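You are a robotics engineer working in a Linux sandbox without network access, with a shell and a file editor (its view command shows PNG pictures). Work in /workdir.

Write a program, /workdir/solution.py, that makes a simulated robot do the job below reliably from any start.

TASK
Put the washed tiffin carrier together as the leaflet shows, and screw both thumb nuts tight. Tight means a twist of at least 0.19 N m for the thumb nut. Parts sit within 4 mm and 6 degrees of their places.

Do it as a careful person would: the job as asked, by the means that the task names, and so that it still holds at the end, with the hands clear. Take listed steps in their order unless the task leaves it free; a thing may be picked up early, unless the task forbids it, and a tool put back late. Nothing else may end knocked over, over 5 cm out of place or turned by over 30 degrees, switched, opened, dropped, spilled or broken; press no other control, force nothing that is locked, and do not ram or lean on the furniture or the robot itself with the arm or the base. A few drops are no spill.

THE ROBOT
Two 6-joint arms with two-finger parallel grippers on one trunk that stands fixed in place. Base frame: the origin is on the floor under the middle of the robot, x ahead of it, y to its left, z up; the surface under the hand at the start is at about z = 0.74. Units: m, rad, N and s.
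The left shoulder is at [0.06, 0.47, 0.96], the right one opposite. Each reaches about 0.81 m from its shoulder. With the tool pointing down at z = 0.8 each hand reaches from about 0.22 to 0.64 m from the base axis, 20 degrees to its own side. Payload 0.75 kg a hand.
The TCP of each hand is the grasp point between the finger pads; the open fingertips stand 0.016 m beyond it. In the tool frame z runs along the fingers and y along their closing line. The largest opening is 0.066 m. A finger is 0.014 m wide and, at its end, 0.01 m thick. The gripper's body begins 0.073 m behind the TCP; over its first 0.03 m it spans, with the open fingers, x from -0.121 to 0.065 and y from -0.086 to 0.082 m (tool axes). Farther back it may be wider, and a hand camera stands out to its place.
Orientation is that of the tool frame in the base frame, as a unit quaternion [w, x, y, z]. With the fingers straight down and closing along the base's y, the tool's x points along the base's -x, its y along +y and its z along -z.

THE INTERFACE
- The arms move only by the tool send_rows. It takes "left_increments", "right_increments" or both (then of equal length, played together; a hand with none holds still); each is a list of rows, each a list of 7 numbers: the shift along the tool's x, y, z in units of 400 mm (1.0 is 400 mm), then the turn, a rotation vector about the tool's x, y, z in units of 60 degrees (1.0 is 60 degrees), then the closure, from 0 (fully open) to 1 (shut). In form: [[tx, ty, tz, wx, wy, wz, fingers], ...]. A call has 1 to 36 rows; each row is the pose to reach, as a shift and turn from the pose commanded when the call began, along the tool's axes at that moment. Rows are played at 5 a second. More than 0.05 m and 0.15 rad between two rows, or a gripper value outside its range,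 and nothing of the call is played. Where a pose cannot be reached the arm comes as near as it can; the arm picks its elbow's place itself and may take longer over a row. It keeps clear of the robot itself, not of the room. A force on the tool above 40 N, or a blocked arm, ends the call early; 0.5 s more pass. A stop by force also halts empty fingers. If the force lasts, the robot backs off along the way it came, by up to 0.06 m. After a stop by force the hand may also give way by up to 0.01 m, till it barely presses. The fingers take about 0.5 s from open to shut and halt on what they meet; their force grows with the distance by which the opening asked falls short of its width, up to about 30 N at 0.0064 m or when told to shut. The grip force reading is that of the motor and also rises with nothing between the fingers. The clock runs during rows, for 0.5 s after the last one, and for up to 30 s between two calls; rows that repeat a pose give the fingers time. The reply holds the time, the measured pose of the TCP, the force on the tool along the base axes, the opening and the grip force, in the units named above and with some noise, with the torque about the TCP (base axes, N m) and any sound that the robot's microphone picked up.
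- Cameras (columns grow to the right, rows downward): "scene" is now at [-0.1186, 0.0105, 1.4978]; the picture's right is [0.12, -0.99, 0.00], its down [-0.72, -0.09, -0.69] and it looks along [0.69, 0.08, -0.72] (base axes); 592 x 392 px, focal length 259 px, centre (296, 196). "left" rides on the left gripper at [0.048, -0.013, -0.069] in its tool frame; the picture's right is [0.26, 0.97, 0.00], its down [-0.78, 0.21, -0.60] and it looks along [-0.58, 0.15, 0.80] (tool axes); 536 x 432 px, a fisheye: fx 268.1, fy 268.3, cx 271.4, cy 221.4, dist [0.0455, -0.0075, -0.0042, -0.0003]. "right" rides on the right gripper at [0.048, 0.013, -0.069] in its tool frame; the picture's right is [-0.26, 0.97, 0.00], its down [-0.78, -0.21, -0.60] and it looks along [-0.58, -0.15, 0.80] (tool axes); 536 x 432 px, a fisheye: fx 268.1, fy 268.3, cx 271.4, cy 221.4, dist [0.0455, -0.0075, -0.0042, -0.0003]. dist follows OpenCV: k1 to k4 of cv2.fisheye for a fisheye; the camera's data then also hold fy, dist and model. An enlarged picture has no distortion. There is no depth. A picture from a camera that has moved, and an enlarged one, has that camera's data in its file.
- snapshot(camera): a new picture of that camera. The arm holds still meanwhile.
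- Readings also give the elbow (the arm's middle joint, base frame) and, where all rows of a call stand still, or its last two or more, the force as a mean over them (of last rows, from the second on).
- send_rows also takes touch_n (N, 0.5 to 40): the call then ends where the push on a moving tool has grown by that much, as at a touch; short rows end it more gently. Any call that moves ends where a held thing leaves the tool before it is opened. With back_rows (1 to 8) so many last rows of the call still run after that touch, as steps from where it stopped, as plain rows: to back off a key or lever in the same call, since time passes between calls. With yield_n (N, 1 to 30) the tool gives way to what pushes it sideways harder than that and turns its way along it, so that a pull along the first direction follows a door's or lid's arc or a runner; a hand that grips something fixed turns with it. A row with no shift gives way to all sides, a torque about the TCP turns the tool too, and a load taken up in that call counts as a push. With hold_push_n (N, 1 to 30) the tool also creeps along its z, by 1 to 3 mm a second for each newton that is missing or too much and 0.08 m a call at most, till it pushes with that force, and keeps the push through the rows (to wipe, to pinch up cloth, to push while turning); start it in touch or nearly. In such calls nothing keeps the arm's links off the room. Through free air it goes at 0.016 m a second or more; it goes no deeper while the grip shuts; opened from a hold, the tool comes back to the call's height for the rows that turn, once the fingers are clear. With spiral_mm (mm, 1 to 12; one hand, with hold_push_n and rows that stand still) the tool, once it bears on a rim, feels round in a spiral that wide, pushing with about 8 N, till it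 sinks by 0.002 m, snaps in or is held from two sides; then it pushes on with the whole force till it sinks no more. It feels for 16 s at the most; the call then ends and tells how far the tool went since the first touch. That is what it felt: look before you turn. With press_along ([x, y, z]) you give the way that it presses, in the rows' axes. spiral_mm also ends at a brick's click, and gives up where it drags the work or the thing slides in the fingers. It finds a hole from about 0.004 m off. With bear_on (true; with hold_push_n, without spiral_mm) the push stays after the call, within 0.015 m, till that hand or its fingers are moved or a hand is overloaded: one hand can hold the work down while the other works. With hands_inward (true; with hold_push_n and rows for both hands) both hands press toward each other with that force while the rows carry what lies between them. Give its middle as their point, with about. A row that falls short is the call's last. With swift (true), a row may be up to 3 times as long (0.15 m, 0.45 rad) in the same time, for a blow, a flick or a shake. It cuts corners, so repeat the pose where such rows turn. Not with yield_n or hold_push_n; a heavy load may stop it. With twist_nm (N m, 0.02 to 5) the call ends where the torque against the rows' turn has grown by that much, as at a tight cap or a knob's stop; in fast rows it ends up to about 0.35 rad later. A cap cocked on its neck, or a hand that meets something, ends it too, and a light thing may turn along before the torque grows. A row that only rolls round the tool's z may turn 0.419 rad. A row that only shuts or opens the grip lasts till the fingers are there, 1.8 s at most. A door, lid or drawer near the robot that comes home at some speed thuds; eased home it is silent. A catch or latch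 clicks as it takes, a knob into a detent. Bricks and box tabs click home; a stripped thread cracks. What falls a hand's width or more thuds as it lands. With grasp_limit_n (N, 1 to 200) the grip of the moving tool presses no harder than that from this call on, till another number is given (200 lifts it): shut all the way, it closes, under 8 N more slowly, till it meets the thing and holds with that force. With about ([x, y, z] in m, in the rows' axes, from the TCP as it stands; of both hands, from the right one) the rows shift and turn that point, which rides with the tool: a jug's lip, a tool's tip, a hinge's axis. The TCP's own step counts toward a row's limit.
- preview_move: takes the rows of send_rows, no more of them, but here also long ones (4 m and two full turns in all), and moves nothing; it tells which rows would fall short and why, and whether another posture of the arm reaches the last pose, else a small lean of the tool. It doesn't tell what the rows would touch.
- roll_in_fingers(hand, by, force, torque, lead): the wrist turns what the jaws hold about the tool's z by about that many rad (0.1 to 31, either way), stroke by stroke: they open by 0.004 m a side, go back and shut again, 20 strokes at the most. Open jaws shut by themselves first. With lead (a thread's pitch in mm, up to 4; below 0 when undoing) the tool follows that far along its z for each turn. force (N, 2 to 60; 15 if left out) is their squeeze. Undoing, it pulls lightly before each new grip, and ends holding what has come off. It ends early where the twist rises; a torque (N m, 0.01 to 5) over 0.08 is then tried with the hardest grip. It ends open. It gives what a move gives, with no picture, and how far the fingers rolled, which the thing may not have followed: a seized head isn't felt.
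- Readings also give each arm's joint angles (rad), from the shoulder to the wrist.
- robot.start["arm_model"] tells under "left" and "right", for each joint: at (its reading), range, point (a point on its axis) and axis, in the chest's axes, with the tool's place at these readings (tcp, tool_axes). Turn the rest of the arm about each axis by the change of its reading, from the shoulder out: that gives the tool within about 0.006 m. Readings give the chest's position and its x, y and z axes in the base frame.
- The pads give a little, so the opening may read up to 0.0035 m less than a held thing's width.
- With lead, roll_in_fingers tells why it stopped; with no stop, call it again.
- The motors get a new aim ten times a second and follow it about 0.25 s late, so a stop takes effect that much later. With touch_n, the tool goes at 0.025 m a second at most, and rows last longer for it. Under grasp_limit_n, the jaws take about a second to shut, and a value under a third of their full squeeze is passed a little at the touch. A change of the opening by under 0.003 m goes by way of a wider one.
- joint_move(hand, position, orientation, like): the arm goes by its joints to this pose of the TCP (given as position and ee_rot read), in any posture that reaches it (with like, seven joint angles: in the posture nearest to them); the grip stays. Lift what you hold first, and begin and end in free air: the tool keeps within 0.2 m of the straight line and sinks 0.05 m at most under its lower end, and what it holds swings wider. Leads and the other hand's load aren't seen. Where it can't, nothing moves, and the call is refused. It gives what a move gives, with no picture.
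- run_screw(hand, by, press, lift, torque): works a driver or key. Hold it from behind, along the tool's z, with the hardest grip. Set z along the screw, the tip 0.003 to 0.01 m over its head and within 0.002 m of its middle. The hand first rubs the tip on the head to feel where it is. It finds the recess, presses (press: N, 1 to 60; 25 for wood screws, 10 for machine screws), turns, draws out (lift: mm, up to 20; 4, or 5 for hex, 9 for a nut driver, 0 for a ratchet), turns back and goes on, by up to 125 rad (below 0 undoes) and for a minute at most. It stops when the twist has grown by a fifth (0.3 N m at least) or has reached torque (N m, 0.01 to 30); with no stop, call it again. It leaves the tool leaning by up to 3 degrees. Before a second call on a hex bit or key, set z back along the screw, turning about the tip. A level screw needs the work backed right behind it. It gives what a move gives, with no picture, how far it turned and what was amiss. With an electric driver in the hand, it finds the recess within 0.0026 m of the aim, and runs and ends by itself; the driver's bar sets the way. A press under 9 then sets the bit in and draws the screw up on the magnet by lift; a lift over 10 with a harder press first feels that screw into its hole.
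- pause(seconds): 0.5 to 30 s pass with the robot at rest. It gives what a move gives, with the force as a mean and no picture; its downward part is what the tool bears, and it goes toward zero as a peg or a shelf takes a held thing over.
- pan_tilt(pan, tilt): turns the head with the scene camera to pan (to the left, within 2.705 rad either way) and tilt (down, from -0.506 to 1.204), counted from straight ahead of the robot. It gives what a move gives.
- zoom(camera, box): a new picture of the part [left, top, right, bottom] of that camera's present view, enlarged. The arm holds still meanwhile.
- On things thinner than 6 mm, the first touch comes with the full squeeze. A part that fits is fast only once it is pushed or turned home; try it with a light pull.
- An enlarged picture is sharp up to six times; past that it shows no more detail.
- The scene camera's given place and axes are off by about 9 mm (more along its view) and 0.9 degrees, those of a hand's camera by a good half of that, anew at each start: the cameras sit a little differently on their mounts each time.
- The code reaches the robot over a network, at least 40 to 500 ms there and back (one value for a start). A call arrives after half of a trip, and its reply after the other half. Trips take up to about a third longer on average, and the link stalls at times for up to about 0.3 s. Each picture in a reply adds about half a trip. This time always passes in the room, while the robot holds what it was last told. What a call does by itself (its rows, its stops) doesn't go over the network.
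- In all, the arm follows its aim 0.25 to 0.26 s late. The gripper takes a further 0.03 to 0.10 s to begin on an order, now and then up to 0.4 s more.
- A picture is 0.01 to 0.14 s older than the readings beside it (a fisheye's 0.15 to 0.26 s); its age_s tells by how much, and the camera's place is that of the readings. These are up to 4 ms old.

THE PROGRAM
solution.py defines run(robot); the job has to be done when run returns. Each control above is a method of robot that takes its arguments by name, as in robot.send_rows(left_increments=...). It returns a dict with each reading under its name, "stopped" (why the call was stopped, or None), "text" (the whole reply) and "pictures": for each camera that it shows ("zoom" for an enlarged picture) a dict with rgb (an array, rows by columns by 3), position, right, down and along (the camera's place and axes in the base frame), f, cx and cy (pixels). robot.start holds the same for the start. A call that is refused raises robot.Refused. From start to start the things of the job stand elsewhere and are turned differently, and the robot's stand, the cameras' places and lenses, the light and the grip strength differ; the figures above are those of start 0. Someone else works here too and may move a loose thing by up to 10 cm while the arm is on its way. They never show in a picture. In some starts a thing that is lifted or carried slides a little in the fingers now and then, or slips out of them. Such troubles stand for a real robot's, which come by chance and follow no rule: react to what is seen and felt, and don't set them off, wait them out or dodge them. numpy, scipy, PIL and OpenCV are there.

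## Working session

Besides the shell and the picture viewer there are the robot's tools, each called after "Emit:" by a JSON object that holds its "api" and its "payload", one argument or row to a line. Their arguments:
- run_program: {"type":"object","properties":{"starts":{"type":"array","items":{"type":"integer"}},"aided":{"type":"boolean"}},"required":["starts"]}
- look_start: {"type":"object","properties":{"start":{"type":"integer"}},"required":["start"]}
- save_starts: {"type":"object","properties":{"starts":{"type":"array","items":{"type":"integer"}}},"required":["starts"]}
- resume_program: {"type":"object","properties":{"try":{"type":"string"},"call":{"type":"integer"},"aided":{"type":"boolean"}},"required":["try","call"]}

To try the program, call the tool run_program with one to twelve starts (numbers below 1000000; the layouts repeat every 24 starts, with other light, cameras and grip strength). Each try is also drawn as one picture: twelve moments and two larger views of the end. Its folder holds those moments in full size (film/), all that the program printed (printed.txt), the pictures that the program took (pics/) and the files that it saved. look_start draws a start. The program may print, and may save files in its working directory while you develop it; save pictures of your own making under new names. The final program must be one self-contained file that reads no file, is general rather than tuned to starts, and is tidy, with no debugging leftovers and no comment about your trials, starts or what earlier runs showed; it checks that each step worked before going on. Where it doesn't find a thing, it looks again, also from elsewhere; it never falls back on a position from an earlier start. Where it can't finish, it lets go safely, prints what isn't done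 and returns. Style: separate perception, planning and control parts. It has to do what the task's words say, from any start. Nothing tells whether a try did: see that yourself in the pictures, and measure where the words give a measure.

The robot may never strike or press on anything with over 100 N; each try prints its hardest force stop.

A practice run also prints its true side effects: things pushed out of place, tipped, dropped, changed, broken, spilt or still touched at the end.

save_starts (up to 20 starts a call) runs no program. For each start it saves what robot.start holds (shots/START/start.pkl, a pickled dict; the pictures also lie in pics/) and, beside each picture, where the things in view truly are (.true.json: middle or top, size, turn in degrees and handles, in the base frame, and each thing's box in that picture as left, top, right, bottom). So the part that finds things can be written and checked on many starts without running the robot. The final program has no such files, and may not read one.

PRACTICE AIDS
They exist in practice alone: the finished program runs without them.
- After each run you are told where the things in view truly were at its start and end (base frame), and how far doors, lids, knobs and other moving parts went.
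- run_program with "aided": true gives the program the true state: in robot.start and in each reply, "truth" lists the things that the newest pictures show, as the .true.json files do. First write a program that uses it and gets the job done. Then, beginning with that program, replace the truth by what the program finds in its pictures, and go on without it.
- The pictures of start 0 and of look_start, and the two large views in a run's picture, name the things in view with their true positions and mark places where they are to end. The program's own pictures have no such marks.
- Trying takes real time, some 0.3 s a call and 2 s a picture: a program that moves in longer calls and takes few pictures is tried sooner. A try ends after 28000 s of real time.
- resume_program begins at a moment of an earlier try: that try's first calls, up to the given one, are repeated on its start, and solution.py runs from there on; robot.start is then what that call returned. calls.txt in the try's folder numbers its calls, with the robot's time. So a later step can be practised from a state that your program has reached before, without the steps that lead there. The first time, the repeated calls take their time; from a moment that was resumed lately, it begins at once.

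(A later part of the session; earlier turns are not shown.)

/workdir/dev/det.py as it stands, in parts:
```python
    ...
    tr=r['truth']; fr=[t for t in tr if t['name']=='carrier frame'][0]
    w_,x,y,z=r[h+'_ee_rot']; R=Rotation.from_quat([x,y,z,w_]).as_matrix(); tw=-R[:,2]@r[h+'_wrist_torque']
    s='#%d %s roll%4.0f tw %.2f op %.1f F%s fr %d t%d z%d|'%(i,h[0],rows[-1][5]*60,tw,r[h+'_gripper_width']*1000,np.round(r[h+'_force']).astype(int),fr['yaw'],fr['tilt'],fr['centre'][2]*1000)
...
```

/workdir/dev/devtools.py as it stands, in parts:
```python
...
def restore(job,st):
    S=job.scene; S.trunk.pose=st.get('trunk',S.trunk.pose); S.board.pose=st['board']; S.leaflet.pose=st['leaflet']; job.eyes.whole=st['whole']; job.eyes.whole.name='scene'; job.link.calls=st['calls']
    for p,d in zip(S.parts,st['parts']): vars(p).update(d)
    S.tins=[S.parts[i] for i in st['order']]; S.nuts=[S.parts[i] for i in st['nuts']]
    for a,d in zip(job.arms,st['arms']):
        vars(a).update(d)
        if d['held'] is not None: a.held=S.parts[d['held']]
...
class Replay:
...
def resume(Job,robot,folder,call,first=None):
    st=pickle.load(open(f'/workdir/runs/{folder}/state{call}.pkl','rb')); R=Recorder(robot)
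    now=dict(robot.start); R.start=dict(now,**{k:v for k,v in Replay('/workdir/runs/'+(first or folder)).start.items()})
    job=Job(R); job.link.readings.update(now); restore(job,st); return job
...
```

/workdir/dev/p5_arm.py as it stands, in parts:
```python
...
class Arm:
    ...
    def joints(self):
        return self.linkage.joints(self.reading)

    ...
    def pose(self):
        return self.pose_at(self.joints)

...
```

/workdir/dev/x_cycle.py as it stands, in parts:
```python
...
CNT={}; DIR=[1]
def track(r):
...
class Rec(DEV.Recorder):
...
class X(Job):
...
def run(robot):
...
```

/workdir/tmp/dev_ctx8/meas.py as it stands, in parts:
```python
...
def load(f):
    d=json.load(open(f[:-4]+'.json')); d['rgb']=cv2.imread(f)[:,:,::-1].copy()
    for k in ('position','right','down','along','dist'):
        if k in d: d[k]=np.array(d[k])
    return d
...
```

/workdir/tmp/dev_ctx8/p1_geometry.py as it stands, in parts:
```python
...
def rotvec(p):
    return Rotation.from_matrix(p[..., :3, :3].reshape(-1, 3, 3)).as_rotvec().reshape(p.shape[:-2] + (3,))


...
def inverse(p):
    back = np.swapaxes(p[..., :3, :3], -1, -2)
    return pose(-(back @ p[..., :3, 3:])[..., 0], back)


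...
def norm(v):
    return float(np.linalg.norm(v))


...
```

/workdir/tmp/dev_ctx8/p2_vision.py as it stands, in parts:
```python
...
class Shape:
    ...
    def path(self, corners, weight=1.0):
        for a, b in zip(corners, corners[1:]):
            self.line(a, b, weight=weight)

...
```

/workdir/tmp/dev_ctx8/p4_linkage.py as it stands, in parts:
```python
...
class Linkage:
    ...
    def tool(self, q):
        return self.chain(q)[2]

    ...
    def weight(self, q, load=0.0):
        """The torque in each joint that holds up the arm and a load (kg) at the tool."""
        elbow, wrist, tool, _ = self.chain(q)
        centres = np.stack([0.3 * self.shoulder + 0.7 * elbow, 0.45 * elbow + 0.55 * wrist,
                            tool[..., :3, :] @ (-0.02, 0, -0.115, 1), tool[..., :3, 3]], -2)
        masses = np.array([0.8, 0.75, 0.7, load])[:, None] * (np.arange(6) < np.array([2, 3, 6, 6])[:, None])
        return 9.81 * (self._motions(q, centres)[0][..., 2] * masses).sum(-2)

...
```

Emit:
{"api": "run_program", "payload": {
  "starts": [25,31,37,48,54,76,77,80,81,82,90,95],
  "aided": true
}}

```text
start 25: the program crashed; ended at 65 s after 36 calls; force stops 0; side effects: none; picture: runs/034_start25/film.png
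truly, at the start (base frame, m): carrier frame middle [0.385, -0.06, 0.841], turned -90.0 degrees; food tin middle [0.548, -0.351, 0.777], turned -116.0 degrees; food tin middle [0.32, 0.148, 0.777], turned -96.0 degrees; food tin middle [0.515, 0.242, 0.777], turned 51.0 degrees; tin lid middle [0.292, -0.308, 0.766], turned 146.0 degrees; carrying handle middle [0.519, -0.126, 0.786], turned -75.0 degrees; thumb nut middle [0.305, -0.19, 0.758], turned -81.0 degrees; thumb nut middle [0.426, -0.186, 0.758], turned -25.0 degrees; brown draining board middle [0.405, -0.06, 0.745], turned -90.0 degrees; tiffin carrier leaflet middle [0.747, -0.008, 0.873], turned -91.0 degrees
truly, at the end (base frame, m): carrier frame middle [0.385, -0.06, 0.841], turned -90.0 degrees; food tin middle [0.548, -0.351, 0.777], turned -116.0 degrees; food tin middle [0.32, 0.148, 0.777], turned -96.0 degrees; food tin middle [0.515, 0.242, 0.777], turned 51.0 degrees; tin lid middle [0.292, -0.308, 0.766], turned 146.0 degrees; carrying handle middle [0.519, -0.126, 0.786], turned -75.0 degrees; thumb nut middle [0.305, -0.19, 0.758], turned -81.0 degrees; thumb nut middle [0.426, -0.186, 0.758], turned -25.0 degrees; steamer pot middle [0.322, 0.934, 0.827], turned -123.0 degrees
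Traceback (most recent call last):
  File "solution.py", line 58, in run
    job=X(Rec(robot)); DEV.TROUBLES[1]=4; work(job); DIR[0]=0
                                          ~~~~^^^^^
  File "/workdir/dev/p9_job.py", line 468, in work
    if not job.left_undone():
           ~~~~~~~~~~~~~~~^^
  File "solution.py", line 28, in left_undone
    def left_undone(self): return [p for p in self.scene.parts if p.kind is not FRAME and not p.seated]+[n for n in self.scene.nuts if n.seat[2,3]>169.7*MM]
                                                                                                                                       ~~~~~~^^^^^
TypeError: 'NoneType' object is not subscriptable

start 31: the program crashed; ended at 101 s after 46 calls; force stops 0; side effects: none; picture: runs/034_start31/film.png
truly, at the start (base frame, m): carrier frame middle [0.453, 0.048, 0.841], turned -177.0 degrees; food tin middle [0.566, -0.197, 0.777], turned -154.0 degrees; food tin middle [0.405, 0.261, 0.777], turned -82.0 degrees; food tin middle [0.603, 0.191, 0.777], turned 179.0 degrees; tin lid middle [0.375, -0.213, 0.766], turned -91.0 degrees; carrying handle middle [0.516, -0.058, 0.786], turned -176.0 degrees; thumb nut middle [0.265, 0.079, 0.748], turned -168.0 degrees; thumb nut middle [0.279, -0.237, 0.758], turned -35.0 degrees; brown draining board middle [0.458, 0.006, 0.745], turned -91.0 degrees
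truly, at the end (base frame, m): carrier frame middle [0.453, 0.048, 0.841], turned -177.0 degrees; food tin middle [0.566, -0.197, 0.777], turned -154.0 degrees; food tin middle [0.405, 0.261, 0.777], turned -82.0 degrees; food tin middle [0.603, 0.191, 0.777], turned 179.0 degrees; tin lid middle [0.375, -0.213, 0.766], turned -91.0 degrees; carrying handle middle [0.516, -0.058, 0.786], turned -176.0 degrees; thumb nut middle [0.265, 0.079, 0.748], turned -168.0 degrees; thumb nut middle [0.279, -0.237, 0.758], turned -35.0 degrees
Traceback (most recent call last):
  File "solution.py", line 58, in run
    job=X(Rec(robot)); DEV.TROUBLES[1]=4; work(job); DIR[0]=0
                                          ~~~~^^^^^
  File "/workdir/dev/p9_job.py", line 468, in work
    if not job.left_undone():
           ~~~~~~~~~~~~~~~^^
  File "solution.py", line 28, in left_undone
    def left_undone(self): return [p for p in self.scene.parts if p.kind is not FRAME and not p.seated]+[n for n in self.scene.nuts if n.seat[2,3]>169.7*MM]
                                                                                                                                       ~~~~~~^^^^^
TypeError: 'NoneType' object is not subscriptable

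start 37: the program crashed; ended at 92 s after 45 calls; force stops 0; side effects: none; picture: runs/034_start37/film.png
truly, at the start (base frame, m): carrier frame middle [0.414, -0.025, 0.841], turned -114.0 degrees; food tin middle [0.521, -0.251, 0.777], turned 169.0 degrees; food tin middle [0.305, 0.286, 0.777], turned -61.0 degrees; food tin middle [0.532, 0.286, 0.777], turned 123.0 degrees; tin lid middle [0.316, -0.313, 0.766], turned 52.0 degrees; carrying handle middle [0.577, -0.047, 0.786], turned 74.0 degrees; thumb nut middle [0.477, 0.147, 0.758], turned -177.0 degrees; thumb nut middle [0.209, -0.12, 0.751], turned 98.0 degrees; brown draining board middle [0.4, -0.025, 0.745], turned -90.0 degrees
truly, at the end (base frame, m): carrier frame middle [0.414, -0.025, 0.841], turned -114.0 degrees; food tin middle [0.521, -0.251, 0.777], turned 169.0 degrees; food tin middle [0.305, 0.286, 0.777], turned -61.0 degrees; food tin middle [0.532, 0.286, 0.777], turned 123.0 degrees; tin lid middle [0.316, -0.313, 0.766], turned 52.0 degrees; carrying handle middle [0.577, -0.047, 0.786], turned 74.0 degrees; thumb nut middle [0.477, 0.147, 0.758], turned -177.0 degrees; steamer pot middle [0.322, 0.934, 0.827], turned -123.0 degrees
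Traceback (most recent call last):
  File "solution.py", line 58, in run
    job=X(Rec(robot)); DEV.TROUBLES[1]=4; work(job); DIR[0]=0
                                          ~~~~^^^^^
  File "/workdir/dev/p9_job.py", line 468, in work
    if not job.left_undone():
           ~~~~~~~~~~~~~~~^^
  File "solution.py", line 28, in left_undone
    def left_undone(self): return [p for p in self.scene.parts if p.kind is not FRAME and not p.seated]+[n for n in self.scene.nuts if n.seat[2,3]>169.7*MM]
                                                                                                                                       ~~~~~~^^^^^
TypeError: 'NoneType' object is not subscriptable

start 48: the program crashed; ended at 86 s after 41 calls; force stops 0; side effects: none; picture: runs/034_start48/film.png
truly, at the start (base frame, m): carrier frame middle [0.379, 0.065, 0.841], turned -90.0 degrees; food tin middle [0.56, -0.151, 0.777], turned 89.0 degrees; food tin middle [0.264, 0.29, 0.777], turned -68.0 degrees; food tin middle [0.539, 0.342, 0.777], turned 63.0 degrees; tin lid middle [0.274, -0.193, 0.766], turned 95.0 degrees; carrying handle middle [0.524, 0.065, 0.786], turned -87.0 degrees; thumb nut middle [0.248, -0.093, 0.758], turned 86.0 degrees; thumb nut middle [0.22, 0.145, 0.758], turned -110.0 degrees; brown draining board middle [0.399, 0.065, 0.745], turned -90.0 degrees
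truly, at the end (base frame, m): carrier frame middle [0.379, 0.065, 0.841], turned -90.0 degrees; food tin middle [0.56, -0.151, 0.777], turned 89.0 degrees; food tin middle [0.264, 0.29, 0.777], turned -68.0 degrees; food tin middle [0.539, 0.342, 0.777], turned 63.0 degrees; tin lid middle [0.274, -0.193, 0.766], turned 95.0 degrees; carrying handle middle [0.524, 0.065, 0.786], turned -87.0 degrees; thumb nut middle [0.248, -0.093, 0.758], turned 86.0 degrees; thumb nut middle [0.22, 0.145, 0.758], turned -110.0 degrees
Traceback (most recent call last):
  File "solution.py", line 58, in run
    job=X(Rec(robot)); DEV.TROUBLES[1]=4; work(job); DIR[0]=0
                                          ~~~~^^^^^
  File "/workdir/dev/p9_job.py", line 468, in work
    if not job.left_undone():
           ~~~~~~~~~~~~~~~^^
  File "solution.py", line 28, in left_undone
    def left_undone(self): return [p for p in self.scene.parts if p.kind is not FRAME and not p.seated]+[n for n in self.scene.nuts if n.seat[2,3]>169.7*MM]
                                                                                                                                       ~~~~~~^^^^^
TypeError: 'NoneType' object is not subscriptable

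start 54: the program crashed; ended at 94 s after 46 calls; force stops 0; side effects: none; picture: runs/034_start54/film.png
truly, at the start (base frame, m): carrier frame middle [0.498, -0.1, 0.841], turned 98.0 degrees; food tin middle [0.684, -0.397, 0.777], turned -113.0 degrees; food tin middle [0.452, 0.154, 0.777], turned 168.0 degrees; food tin middle [0.677, 0.134, 0.777], turned 59.0 degrees; tin lid middle [0.505, -0.346, 0.766], turned 179.0 degrees; carrying handle middle [0.658, -0.097, 0.786], turned 113.0 degrees; thumb nut middle [0.365, -0.251, 0.748], turned 99.0 degrees; thumb nut middle [0.387, -0.325, 0.758], turned -106.0 degrees; brown draining board middle [0.555, -0.155, 0.745], turned -87.0 degrees
truly, at the end (base frame, m): carrier frame middle [0.498, -0.1, 0.841], turned 98.0 degrees; food tin middle [0.684, -0.397, 0.777], turned -113.0 degrees; food tin middle [0.452, 0.154, 0.777], turned 168.0 degrees; food tin middle [0.677, 0.134, 0.777], turned 59.0 degrees; tin lid middle [0.505, -0.346, 0.766], turned 179.0 degrees; carrying handle middle [0.658, -0.097, 0.786], turned 113.0 degrees; thumb nut middle [0.365, -0.251, 0.748], turned 99.0 degrees; thumb nut middle [0.387, -0.325, 0.758], turned -106.0 degrees; steamer pot middle [0.472, 0.834, 0.827], turned -123.0 degrees; deep pan middle [0.095, 0.838, 0.837], turned -90.0 degrees; stock pot middle [0.096, 0.83, 0.84], turned -116.0 degrees
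Traceback (most recent call last):
  File "solution.py", line 58, in run
    job=X(Rec(robot)); DEV.TROUBLES[1]=4; work(job); DIR[0]=0
                                          ~~~~^^^^^
  File "/workdir/dev/p9_job.py", line 468, in work
    if not job.left_undone():
           ~~~~~~~~~~~~~~~^^
  File "solution.py", line 28, in left_undone
    def left_undone(self): return [p for p in self.scene.parts if p.kind is not FRAME and not p.seated]+[n for n in self.scene.nuts if n.seat[2,3]>169.7*MM]
                                                                                                                                       ~~~~~~^^^^^
TypeError: 'NoneType' object is not subscriptable

start 76: the program crashed; ended at 103 s after 46 calls; force stops 0; side effects: none; picture: runs/034_start76/film.png
truly, at the start (base frame, m): carrier frame middle [0.487, -0.124, 0.841], turned -89.0 degrees; food tin middle [0.627, -0.388, 0.777], turned 77.0 degrees; food tin middle [0.399, 0.178, 0.777], turned -23.0 degrees; food tin middle [0.594, 0.098, 0.777], turned -84.0 degrees; tin lid middle [0.447, -0.412, 0.766], turned -121.0 degrees; carrying handle middle [0.607, -0.098, 0.786], turned 89.0 degrees; thumb nut middle [0.328, -0.131, 0.758], turned -168.0 degrees; thumb nut middle [0.315, 0.02, 0.752], turned 177.0 degrees; brown draining board middle [0.507, -0.124, 0.745], turned -89.0 degrees
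truly, at the end (base frame, m): carrier frame middle [0.487, -0.124, 0.841], turned -89.0 degrees; food tin middle [0.627, -0.388, 0.777], turned 77.0 degrees; food tin middle [0.399, 0.178, 0.777], turned -23.0 degrees; food tin middle [0.594, 0.098, 0.777], turned -84.0 degrees; tin lid middle [0.447, -0.412, 0.766], turned -121.0 degrees; carrying handle middle [0.607, -0.098, 0.786], turned 89.0 degrees; thumb nut middle [0.328, -0.131, 0.758], turned -168.0 degrees; thumb nut middle [0.315, 0.02, 0.752], turned 177.0 degrees; steamer pot middle [0.422, 0.834, 0.827], turned -123.0 degrees; deep pan middle [0.045, 0.838, 0.837], turned -90.0 degrees; stock pot middle [0.046, 0.83, 0.84], turned -116.0 degrees
Traceback (most recent call last):
  File "solution.py", line 58, in run
    job=X(Rec(robot)); DEV.TROUBLES[1]=4; work(job); DIR[0]=0
                                          ~~~~^^^^^
  File "/workdir/dev/p9_job.py", line 468, in work
    if not job.left_undone():
           ~~~~~~~~~~~~~~~^^
  File "solution.py", line 28, in left_undone
    def left_undone(self): return [p for p in self.scene.parts if p.kind is not FRAME and not p.seated]+[n for n in self.scene.nuts if n.seat[2,3]>169.7*MM]
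                                                                                                                                       ~~~~~~^^^^^
TypeError: 'NoneType' object is not subscriptable

start 77: the program crashed; ended at 70 s after 36 calls; force stops 0; side effects: none; picture: runs/034_start77/film.png
truly, at the start (base frame, m): carrier frame middle [0.438, -0.077, 0.841], turned -90.0 degrees; food tin middle [0.62, -0.331, 0.777], turned 85.0 degrees; food tin middle [0.33, 0.192, 0.777], turned -53.0 degrees; food tin middle [0.566, 0.137, 0.777], turned 52.0 degrees; tin lid middle [0.336, -0.309, 0.766], turned -136.0 degrees; carrying handle middle [0.604, -0.097, 0.786], turned 64.0 degrees; thumb nut middle [0.256, -0.13, 0.748], turned -15.0 degrees; thumb nut middle [0.362, 0.056, 0.758], turned -158.0 degrees; brown draining board middle [0.458, -0.077, 0.745], turned -90.0 degrees
truly, at the end (base frame, m): carrier frame middle [0.438, -0.077, 0.841], turned -90.0 degrees; food tin middle [0.62, -0.331, 0.777], turned 85.0 degrees; food tin middle [0.33, 0.192, 0.777], turned -53.0 degrees; food tin middle [0.566, 0.137, 0.777], turned 52.0 degrees; tin lid middle [0.336, -0.309, 0.766], turned -136.0 degrees; carrying handle middle [0.604, -0.097, 0.786], turned 64.0 degrees; thumb nut middle [0.256, -0.13, 0.748], turned -15.0 degrees; thumb nut middle [0.362, 0.056, 0.758], turned -158.0 degrees; steamer pot middle [0.372, 0.934, 0.827], turned -123.0 degrees
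Traceback (most recent call last):
  File "solution.py", line 58, in run
    job=X(Rec(robot)); DEV.TROUBLES[1]=4; work(job); DIR[0]=0
                                          ~~~~^^^^^
  File "/workdir/dev/p9_job.py", line 468, in work
    if not job.left_undone():
           ~~~~~~~~~~~~~~~^^
  File "solution.py", line 28, in left_undone
    def left_undone(self): return [p for p in self.scene.parts if p.kind is not FRAME and not p.seated]+[n for n in self.scene.nuts if n.seat[2,3]>169.7*MM]
                                                                                                                                       ~~~~~~^^^^^
TypeError: 'NoneType' object is not subscriptable

start 80: the program crashed; ended at 107 s after 46 calls; force stops 0; side effects: none; picture: runs/034_start80/film.png
truly, at the start (base frame, m): carrier frame middle [0.432, 0.003, 0.841], turned 89.0 degrees; food tin middle [0.598, -0.248, 0.777], turned 108.0 degrees; food tin middle [0.353, 0.261, 0.777], turned 93.0 degrees; food tin middle [0.588, 0.239, 0.777], turned 109.0 degrees; tin lid middle [0.406, -0.293, 0.766], turned -140.0 degrees; carrying handle middle [0.607, -0.012, 0.786], turned -76.0 degrees; thumb nut middle [0.262, 0.001, 0.748], turned 71.0 degrees; thumb nut middle [0.287, -0.265, 0.758], turned -110.0 degrees; brown draining board middle [0.459, -0.044, 0.745], turned -89.0 degrees
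truly, at the end (base frame, m): carrier frame middle [0.432, 0.003, 0.841], turned 89.0 degrees; food tin middle [0.598, -0.248, 0.777], turned 108.0 degrees; food tin middle [0.353, 0.261, 0.777], turned 93.0 degrees; food tin middle [0.588, 0.239, 0.777], turned 109.0 degrees; tin lid middle [0.406, -0.293, 0.766], turned -140.0 degrees; carrying handle middle [0.607, -0.012, 0.786], turned -76.0 degrees; thumb nut middle [0.262, 0.001, 0.748], turned 71.0 degrees; thumb nut middle [0.287, -0.265, 0.758], turned -110.0 degrees; steamer pot middle [0.372, 0.934, 0.827], turned -123.0 degrees
Traceback (most recent call last):
  File "solution.py", line 58, in run
    job=X(Rec(robot)); DEV.TROUBLES[1]=4; work(job); DIR[0]=0
                                          ~~~~^^^^^
  File "/workdir/dev/p9_job.py", line 468, in work
    if not job.left_undone():
           ~~~~~~~~~~~~~~~^^
  File "solution.py", line 28, in left_undone
    def left_undone(self): return [p for p in self.scene.parts if p.kind is not FRAME and not p.seated]+[n for n in self.scene.nuts if n.seat[2,3]>169.7*MM]
                                                                                                                                       ~~~~~~^^^^^
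TypeError: 'NoneType' object is not subscriptable

start 81: the program crashed; ended at 78 s after 36 calls; force stops 0; side effects: none; picture: runs/034_start81/film.png
truly, at the start (base frame, m): carrier frame middle [0.438, -0.133, 0.841], turned 4.0 degrees; food tin middle [0.559, -0.411, 0.777], turned 41.0 degrees; food tin middle [0.35, 0.13, 0.777], turned -126.0 degrees; food tin middle [0.535, 0.043, 0.777], turned -83.0 degrees; tin lid middle [0.342, -0.426, 0.766], turned -68.0 degrees; carrying handle middle [0.577, -0.176, 0.786], turned -85.0 degrees; thumb nut middle [0.32, -0.264, 0.758], turned -137.0 degrees; thumb nut middle [0.313, -0.196, 0.758], turned 138.0 degrees; brown draining board middle [0.452, -0.18, 0.745], turned -88.0 degrees
truly, at the end (base frame, m): carrier frame middle [0.438, -0.133, 0.841], turned 4.0 degrees; food tin middle [0.559, -0.411, 0.777], turned 41.0 degrees; food tin middle [0.35, 0.13, 0.777], turned -126.0 degrees; food tin middle [0.535, 0.043, 0.777], turned -83.0 degrees; tin lid middle [0.342, -0.426, 0.766], turned -68.0 degrees; carrying handle middle [0.577, -0.176, 0.786], turned -85.0 degrees; thumb nut middle [0.32, -0.264, 0.758], turned -137.0 degrees; thumb nut middle [0.313, -0.196, 0.758], turned 138.0 degrees; steamer pot middle [0.372, 0.834, 0.827], turned -123.0 degrees
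Traceback (most recent call last):
  File "solution.py", line 58, in run
    job=X(Rec(robot)); DEV.TROUBLES[1]=4; work(job); DIR[0]=0
                                          ~~~~^^^^^
  File "/workdir/dev/p9_job.py", line 468, in work
    if not job.left_undone():
           ~~~~~~~~~~~~~~~^^
  File "solution.py", line 28, in left_undone
    def left_undone(self): return [p for p in self.scene.parts if p.kind is not FRAME and not p.seated]+[n for n in self.scene.nuts if n.seat[2,3]>169.7*MM]
                                                                                                                                       ~~~~~~^^^^^
TypeError: 'NoneType' object is not subscriptable

start 82: the program crashed; ended at 80 s after 41 calls; force stops 0; side effects: none; picture: runs/034_start82/film.png
truly, at the start (base frame, m): carrier frame middle [0.386, -0.126, 0.841], turned -90.0 degrees; food tin middle [0.525, -0.385, 0.777], turned -7.0 degrees; food tin middle [0.331, 0.178, 0.777], turned 102.0 degrees; food tin middle [0.538, 0.122, 0.777], turned -166.0 degrees; tin lid middle [0.319, -0.389, 0.766], turned -97.0 degrees; carrying handle middle [0.549, -0.104, 0.786], turned -3.0 degrees; thumb nut middle [0.349, -0.278, 0.758], turned 49.0 degrees; thumb nut middle [0.215, -0.277, 0.752], turned 61.0 degrees; brown draining board middle [0.406, -0.126, 0.745], turned -90.0 degrees; tiffin carrier leaflet middle [0.757, -0.002, 0.873], turned -93.0 degrees
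truly, at the end (base frame, m): carrier frame middle [0.386, -0.126, 0.841], turned -90.0 degrees; food tin middle [0.525, -0.385, 0.777], turned -7.0 degrees; food tin middle [0.331, 0.178, 0.777], turned 102.0 degrees; food tin middle [0.538, 0.122, 0.777], turned -166.0 degrees; tin lid middle [0.319, -0.389, 0.766], turned -97.0 degrees; carrying handle middle [0.549, -0.104, 0.786], turned -3.0 degrees; thumb nut middle [0.349, -0.278, 0.758], turned 49.0 degrees; thumb nut middle [0.215, -0.277, 0.752], turned 61.0 degrees; steamer pot middle [0.322, 0.884, 0.827], turned -123.0 degrees
Traceback (most recent call last):
  File "solution.py", line 58, in run
    job=X(Rec(robot)); DEV.TROUBLES[1]=4; work(job); DIR[0]=0
                                          ~~~~^^^^^
  File "/workdir/dev/p9_job.py", line 468, in work
    if not job.left_undone():
           ~~~~~~~~~~~~~~~^^
  File "solution.py", line 28, in left_undone
    def left_undone(self): return [p for p in self.scene.parts if p.kind is not FRAME and not p.seated]+[n for n in self.scene.nuts if n.seat[2,3]>169.7*MM]
                                                                                                                                       ~~~~~~^^^^^
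TypeError: 'NoneType' object is not subscriptable

start 90: the program crashed; ended at 86 s after 41 calls; force stops 0; side effects: none; picture: runs/034_start90/film.png
truly, at the start (base frame, m): carrier frame middle [0.382, -0.12, 0.841], turned -91.0 degrees; food tin middle [0.52, -0.337, 0.777], turned 66.0 degrees; food tin middle [0.284, 0.14, 0.777], turned -132.0 degrees; food tin middle [0.516, 0.094, 0.777], turned -173.0 degrees; tin lid middle [0.315, -0.38, 0.766], turned -87.0 degrees; carrying handle middle [0.51, -0.088, 0.786], turned -93.0 degrees; thumb nut middle [0.234, -0.239, 0.758], turned -109.0 degrees; thumb nut middle [0.253, -0.158, 0.758], turned -124.0 degrees; brown draining board middle [0.402, -0.12, 0.745], turned -91.0 degrees; tiffin carrier leaflet middle [0.738, -0.038, 0.873], turned -93.0 degrees
truly, at the end (base frame, m): carrier frame middle [0.382, -0.12, 0.841], turned -91.0 degrees; food tin middle [0.52, -0.337, 0.777], turned 66.0 degrees; food tin middle [0.284, 0.14, 0.777], turned -132.0 degrees; food tin middle [0.516, 0.094, 0.777], turned -173.0 degrees; tin lid middle [0.315, -0.38, 0.766], turned -87.0 degrees; carrying handle middle [0.51, -0.088, 0.786], turned -93.0 degrees; thumb nut middle [0.234, -0.239, 0.758], turned -109.0 degrees; thumb nut middle [0.253, -0.158, 0.758], turned -124.0 degrees; steamer pot middle [0.322, 0.884, 0.827], turned -123.0 degrees
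Traceback (most recent call last):
  File "solution.py", line 58, in run
    job=X(Rec(robot)); DEV.TROUBLES[1]=4; work(job); DIR[0]=0
                                          ~~~~^^^^^
  File "/workdir/dev/p9_job.py", line 468, in work
    if not job.left_undone():
           ~~~~~~~~~~~~~~~^^
  File "solution.py", line 28, in left_undone
    def left_undone(self): return [p for p in self.scene.parts if p.kind is not FRAME and not p.seated]+[n for n in self.scene.nuts if n.seat[2,3]>169.7*MM]
                                                                                                                                       ~~~~~~^^^^^
TypeError: 'NoneType' object is not subscriptable

start 95: the program crashed; ended at 96 s after 47 calls; force stops 0; side effects: none; picture: runs/034_start95/film.png
truly, at the start (base frame, m): carrier frame middle [0.366, -0.175, 0.841], turned 0.0 degrees; food tin middle [0.524, -0.404, 0.777], turned -49.0 degrees; food tin middle [0.296, 0.175, 0.777], turned -97.0 degrees; food tin middle [0.564, 0.078, 0.777], turned 100.0 degrees; tin lid middle [0.313, -0.394, 0.766], turned -112.0 degrees; carrying handle middle [0.637, -0.136, 0.752], turned -87.0 degrees; thumb nut middle [0.24, -0.126, 0.758], turned -134.0 degrees; thumb nut middle [0.216, -0.27, 0.748], turned 143.0 degrees; brown draining board middle [0.409, -0.118, 0.745], turned -87.0 degrees; tiffin carrier leaflet middle [0.771, -0.025, 0.873], turned -88.0 degrees
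truly, at the end (base frame, m): carrier frame middle [0.366, -0.175, 0.841], turned 0.0 degrees; food tin middle [0.524, -0.404, 0.777], turned -49.0 degrees; food tin middle [0.296, 0.175, 0.777], turned -97.0 degrees; food tin middle [0.564, 0.078, 0.777], turned 100.0 degrees; tin lid middle [0.313, -0.394, 0.766], turned -112.0 degrees; carrying handle middle [0.637, -0.136, 0.752], turned -87.0 degrees; thumb nut middle [0.24, -0.126, 0.758], turned -134.0 degrees; thumb nut middle [0.216, -0.27, 0.748], turned 143.0 degrees; steamer pot middle [0.322, 0.884, 0.827], turned -123.0 degrees
Traceback (most recent call last):
  File "solution.py", line 58, in run
    job=X(Rec(robot)); DEV.TROUBLES[1]=4; work(job); DIR[0]=0
                                          ~~~~^^^^^
  File "/workdir/dev/p9_job.py", line 468, in work
    if not job.left_undone():
           ~~~~~~~~~~~~~~~^^
  File "solution.py", line 28, in left_undone
    def left_undone(self): return [p for p in self.scene.parts if p.kind is not FRAME and not p.seated]+[n for n in self.scene.nuts if n.seat[2,3]>169.7*MM]
                                                                                                                                       ~~~~~~^^^^^
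TypeError: 'NoneType' object is not subscriptable
```

```bash
cd /workdir/dev; sed -i 's/if n.seat\[2,3\]>169.7\*MM\]/if n.seated and n.seat[2,3]>169.7*MM]/' x_cycle.py; cat fake.py; cat t_exec.py | head -60; ls ../runs/032_start77/*.pkl
```

```text
import pickle,glob,json,cv2,numpy as np
def data(s): return pickle.load(open(glob.glob(f'/workdir/runs/01[23]_start{s}/data.pkl')[0],'rb'))
class Fake:
    """Serves scene pictures from the saved survey pictures."""
    class Refused(Exception): pass
    def __init__(s,n):
        s.start=pickle.load(open(f'/workdir/shots/{n}/start.pkl','rb')); s.D=data(n); s.n=0
        s.truth=json.load(open(f'/workdir/shots/{n}/pics/000_scene.true.json'))['things']
    def pan_tilt(s,**k): return {'pictures':{}}
    def snapshot(s,camera): s.n+=1; return {'pictures':{'scene':s.D['whole']}}
    def zoom(s,camera,box):
        s.n+=1; w=s.D['whole']; k=min(592/(box[2]-box[0]),392/(box[3]-box[1])); W,H=round((box[2]-box[0])*k),round((box[3]-box[1])*k)
        p=dict(w,f=w['f']*k,cx=(w['cx']-box[0])*k,cy=(w['cy']-box[1])*k); out=None
        for q in sorted([w]+s.D['tiles']+[z for _,z in s.D['zooms']],key=lambda q:q['f']):
            r=p['f']/q['f']; M=np.array([[r,0,p['cx']-0.5-r*(q['cx']-0.5)],[0,r,p['cy']-0.5-r*(q['cy']-0.5)]])
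            src=cv2.GaussianBlur(q['rgb'],(0,0),0.4/r) if r<0.8 else q['rgb']
            im=cv2.warpAffine(src,M,(W,H),flags=cv2.INTER_CUBIC,borderMode=cv2.BORDER_REPLICATE); m=cv2.warpAffine(np.ones(q['rgb'].shape[:2],'uint8'),M,(W,H),flags=cv2.INTER_NEAREST)>0
            out=im if out is None else np.where(m[...,None],im,out)
        p['rgb']=out; return {'pictures':{'zoom':p}}
import sys,pickle; from p9_job import *
np.set_printoptions(linewidth=200,suppress=True,precision=1)
def load(run):
    T=DEV.tape('/workdir/runs/'+run); st=T[0][2]; out=[]
    LK={n:Linkage(st['arm_model'][n],st['chest position']) for n in('left','right')}; cmd={}
    def rd(r,n):
        w,x,y,z=r[n+'_ee_rot']; return LK[n].joints(pose(r[n+'_position'],Rotation.from_quat([x,y,z,w]).as_matrix()))
    for i,(name,a,r) in enumerate(T):
        if name=='joint_move':
            w,x,y,z=a['orientation']; cmd[a['hand']]=pose(a['position'],Rotation.from_quat([x,y,z,w]).as_matrix())
        if name=='send_rows':
            n='left' if 'left_increments' in a else 'right'; rows=np.array(a[n+'_increments'])
            C=cmd[n]@pose(rows[:,:3]*0.4,rot(rows[:,3:6]*60*DEG)); Q=LK[n].joints(C); q0=LK[n].joints(cmd[n]); cmd[n]=C[-1]
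            prev=[t[2] for t in T[:i] if n+'_position' in t[2]][-1]
            nxt=[t[2] for t in T[i+1:] if n+'_position' in t[2]]
            out.append(dict(i=i,n=n,Q=Q,q0=q0,before=rd(prev,n),after=rd(r,n),later=rd(nxt[min(1,len(nxt)-1)],n) if nxt else None,t=r['time_s'],LK=LK[n],w=r[n+'_gripper_width'],clos=rows[-1,6],force=r[n+'_force']))
    return out
if __name__=='__main__':
    for d in load(sys.argv[1]):
        if not int(sys.argv[2])<=d['i']<=int(sys.argv[3]) or len(d['Q'])<4: continue
        L=d['LK']; load_=float(sys.argv[4]); Q=d['Q']; g=Q[-1]-Arm.SAG*L.weight(Q[-1],load_)
        lead=Q[-2]-Q[-1]; trav=(Q[-2]-Q[max(0,len(Q)-7)])
        print(d['i'],d['n'][0],len(Q),'lead',lead*1e3,'trav',(trav*1e3).round(0),'res',(d['after']-g)*1e3,'mm',difference(L.tool(d['after']),L.tool(g))[:3]*1e3,'creep',difference(L.tool(d['later']),L.tool(d['after']))[:3]*1e3)
../runs/032_start77/state102.pkl
../runs/032_start77/state134.pkl
../runs/032_start77/state167.pkl
../runs/032_start77/state199.pkl
../runs/032_start77/state236.pkl
../runs/032_start77/state321.pkl
../runs/032_start77/state36.pkl
../runs/032_start77/state445.pkl
../runs/032_start77/state482.pkl
../runs/032_start77/state514.pkl
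../runs/032_start77/state548.pkl
../runs/032_start77/state580.pkl
../runs/032_start77/state71.pkl
../runs/032_start77/states.pkl
../runs/032_start77/tape.pkl
```

```bash
cd /workdir/dev; cat > mock.py <<'E'
"""A kinematic stand-in for the robot from a saved state on, with a simple nut model; no pictures."""
import pickle,numpy as np,devtools as D
from p9_job import *
class Mock:
    class Refused(Exception): pass
    def __init__(s,folder,call,seat=(6.1,6.1),count=(5.4,5.4),slope=3.0):
        R=D.Replay('/workdir/runs/'+folder,first=call); s.start=R.start; s.r=dict(R.start); s.cmd={}; s.clos={'left':0,'right':0}; s.n=0; s.t=0
        s.seat=dict(zip(('left','right'),seat)); s.count=dict(zip(('left','right'),count)); s.slope=slope; s.truth=[dict(t) for t in s.r['truth']]; s.job=None
    def set(s,h,T,tw=0):
        x,y,z,w=Rotation.from_matrix(T[:3,:3]).as_quat(); s.r[h+'_position']=list(T[:3,3]); s.r[h+'_ee_rot']=[w,x,y,z]; s.r[h+'_wrist_torque']=list(-T[:3,2]*tw)
    def reply(s):
        s.n+=1; s.t+=0.8; fr=[t for t in s.truth if t['name']=='carrier frame'][0]
        for t in s.truth:
            if t['name']=='thumb nut': t['yaw']=-360*s.count['left' if t['centre'][1]>fr['centre'][1] else 'right']
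        return dict(s.r,stopped=None,text='a\nb',truth=s.truth,time_s=s.t,pictures={})
    def actual(s,h,T):
        a=s.job.arms[h=='right']; q=a.linkage.joints(T); return a.linkage.tool(q-a.SAG*a.linkage.weight(q,0))
    def joint_move(s,hand,position,orientation,like):
        w,x,y,z=orientation; s.cmd[hand]=pose(position,Rotation.from_quat([x,y,z,w]).as_matrix()); s.set(hand,s.actual(hand,s.cmd[hand])); return s.reply()
    def roll_in_fingers(s,**k): return s.reply()
    def pause(s,**k): return s.reply()
    def send_rows(s,**k):
        h='left' if 'left_increments' in k else 'right'; rows=np.array(k[h+'_increments']); assert len(rows)<=36 and (rows[:,6]>=0).all() and (rows[:,6]<=1).all()
        c0=s.cmd.get(h); c0=s.job.arms[h=='right'].command if c0 is None else c0
        C=c0@pose(rows[:,:3]*0.4,rot(rows[:,3:6]*60*DEG)); prev=c0; tw=0
        for T,cl in zip(C,rows[:,6]):
            d=inverse(prev)@T; rv=rotvec(d); assert norm(d[:3,3])<0.05 and (norm(rv)<0.15 or (norm(rv[:2])<1e-3 and norm(rv)<0.419)),(rv,d[:3,3]); prev=T
            if abs(rv[2])>1e-3: tw=0.08*np.sign(rv[2])
            if cl>0.63 and s.clos[h]>0.63 and abs(rv[2])>1e-3:
                most=0.4 if cl>0.9 else 0.12; new=min(s.count[h]+0.96*rv[2]/2/np.pi,max(s.count[h],s.seat[h]+most/s.slope))
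                tw+=np.sign(rv[2])*min(most,0.02+s.slope*max(0,new-s.seat[h])); s.count[h]=new
            s.clos[h]=cl
        s.t+=0.2*len(rows); s.cmd[h]=C[-1]; s.set(h,s.actual(h,C[-1]),tw); s.r[h+'_gripper_width']=max((1-rows[-1,6])*0.066,0.025); return s.reply()
def make(JobClass,Rec,folder,call,**k):
    M=Mock(folder,call,**k); job=JobClass(Rec(M)); M.job=job; D.restore(job,pickle.load(open(f'/workdir/runs/{folder}/state{call}.pkl','rb'))); job.ready=True
    job.eyes.observe=lambda arms,parts=(),**k:[1.0]*len(parts); job.check_scene=lambda:None; job.survey=lambda:None; D.SHOW[0]=False
    return job,M
E
mkdir -p ../tmp/mock; cd ../tmp/mock; rm -f log.txt; cat > t.py <<'E'
import sys; sys.path.insert(0,'/workdir/dev')
import x_cycle as X, mock
job,M=mock.make(X.X,X.Rec,'032_start77',445)
X.CNT.clear(); X.track(M.reply()); 
for v in X.CNT.values(): v['total']=5.4
X.X=lambda r:job; X.Rec=lambda r:None
X.run(None); print(M.n,M.t)
E
python t.py; grep "X " log.txt | cut -c1-220
```

```text
318 548.0000000000005
  12.4 #447 X phase 1 {'right': 5.4, 'left': 5.4}
  69.4 #476 X L on  f0.08 5.40 0.02@5.45 0.02@5.49 0.02@5.54 0.02@5.58 0.02@5.63 0.02@5.67 0.02@5.72 0.02@5.77 0.02@5.81 0.02@5.86 0.02@5.90 0.02@5.95 0.02@5.99 0.02@6.04 0.02@6.09 0.11@6.13 0.25@6.18 0.39@6.22
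  88.6 #488 X L off f-0.08 6.22 0.25@6.18 0.11@6.13 0.02@6.09 0.02@6.04 0.02@5.99 0.02@5.95 0.02@5.90 0.02@5.86 0.02@5.81
 107.8 #500 X L on  f0.08 5.81 0.02@5.86 0.02@5.90 0.02@5.95 0.02@5.99 0.02@6.04 0.02@6.09 0.11@6.13 0.25@6.18 0.39@6.22
 127.0 #512 X L off f-0.08 6.22 0.25@6.18 0.11@6.13 0.02@6.09 0.02@6.04 0.02@5.99 0.02@5.95 0.02@5.90 0.02@5.86 0.02@5.81
 146.2 #524 X L on  f0.08 5.81 0.02@5.86 0.02@5.90 0.02@5.95 0.02@5.99 0.02@6.04 0.02@6.09 0.11@6.13 0.25@6.18 0.39@6.22
 154.6 #528 X phase 2 {'right': 5.4, 'left': np.float64(6.22)}
 215.2 #562 X R on  f0.08 5.40 0.02@5.44 0.02@5.47 0.02@5.51 0.02@5.54 0.02@5.58 0.02@5.61 0.02@5.65 0.02@5.68 0.02@5.72 0.02@5.76 0.02@5.79 0.02@5.83 0.02@5.86 0.02@5.90 0.02@5.93 0.02@5.97 0.02@6.00 0.02@6.04 0.02@6.08
 237.0 #575 X R off f-0.08 6.22 0.25@6.18 0.13@6.14 0.02@6.10 0.02@6.06 0.02@6.02 0.02@5.98 0.02@5.94 0.02@5.90 0.02@5.86 0.02@5.82
 262.0 #590 X R on  f0.08 5.82 0.02@5.85 0.02@5.89 0.02@5.92 0.02@5.96 0.02@6.00 0.02@6.03 0.02@6.07 0.03@6.10 0.13@6.14 0.24@6.17 0.35@6.21
 270.4 #594 X phase 3 {'right': np.float64(6.21), 'left': np.float64(6.22)}
 307.4 #614 X L off f-0.08 6.22 0.25@6.18 0.11@6.13 0.02@6.09 0.02@6.04 0.02@5.99 0.02@5.95 0.02@5.90 0.02@5.86 0.02@5.81
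 326.6 #626 X L on  f0.08 5.81 0.02@5.86 0.02@5.90 0.02@5.95 0.02@5.99 0.02@6.04 0.02@6.09 0.11@6.13 0.25@6.18 0.39@6.22
 335.0 #630 X phase 4 {'right': np.float64(6.21), 'left': np.float64(6.22)}
 375.6 #652 X R off f-0.08 6.21 0.24@6.17 0.13@6.14 0.03@6.10 0.02@6.07 0.02@6.03 0.02@6.00 0.02@5.96 0.02@5.92 0.02@5.89 0.02@5.85 0.02@5.82
 400.6 #667 X R on  f0.08 5.82 0.02@5.85 0.02@5.89 0.02@5.92 0.02@5.96 0.02@6.00 0.02@6.03 0.02@6.07 0.03@6.10 0.13@6.14 0.24@6.17 0.35@6.21
 402.8 #669 X rif right 6.21 ['a', 'b'] None   -1.7   -1.9  -12.6 | -1.38   1.16  19.88
 409.6 #674 X rif right 6.21 ['a', 'b'] None   -1.7   -1.9  -12.6 | -1.37   1.15  19.76
 416.4 #679 X rif right 6.21 ['a', 'b'] None   -1.7   -1.9  -12.6 | -1.37   1.15  19.76
 423.2 #684 X rif right 6.21 ['a', 'b'] None   -1.7   -1.9  -12.6 | -1.37   1.15  19.76
 430.0 #689 X rif right 6.21 ['a', 'b'] None   -1.7   -1.9  -12.6 | -1.37   1.15  19.76
 436.8 #694 X rif right 6.21 ['a', 'b'] None   -1.7   -1.9  -12.6 | -1.37   1.15  19.76
 449.8 #701 X phase 5 {'right': np.float64(6.21), 'left': np.float64(6.22)}
 483.8 #718 X L off f-0.08 6.22 0.25@6.18 0.11@6.13 0.02@6.09 0.02@6.04 0.02@5.99 0.02@5.95 0.02@5.90 0.02@5.86 0.02@5.81
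 503.0 #730 X L on  f0.08 5.81 0.02@5.86 0.02@5.90 0.02@5.95 0.02@5.99 0.02@6.04 0.02@6.09 0.11@6.13 0.25@6.18 0.39@6.22
 505.2 #732 X rif left 6.22 ['a', 'b'] None   -1.5    1.6  -13.6 |  1.92   1.28  20.57
 512.0 #737 X rif left 6.22 ['a', 'b'] None   -1.5    1.6  -13.6 |  1.92   1.28  20.57
 518.8 #742 X rif left 6.22 ['a', 'b'] None   -1.5    1.6  -13.6 |  1.92   1.28  20.57
 525.6 #747 X rif left 6.22 ['a', 'b'] None   -1.5    1.6  -13.6 |  1.92   1.28  20.57
 532.4 #752 X rif left 6.22 ['a', 'b'] None   -1.5    1.6  -13.6 |  1.92   1.28  20.57
 539.2 #757 X rif left 6.22 ['a', 'b'] None   -1.5    1.6  -13.6 |  1.92   1.28  20.57
```

```bash
cd /workdir; cp dev/x_cycle.py solution.py; rm -rf runs/034_*/tape.pkl
```

```text
(no output)
```

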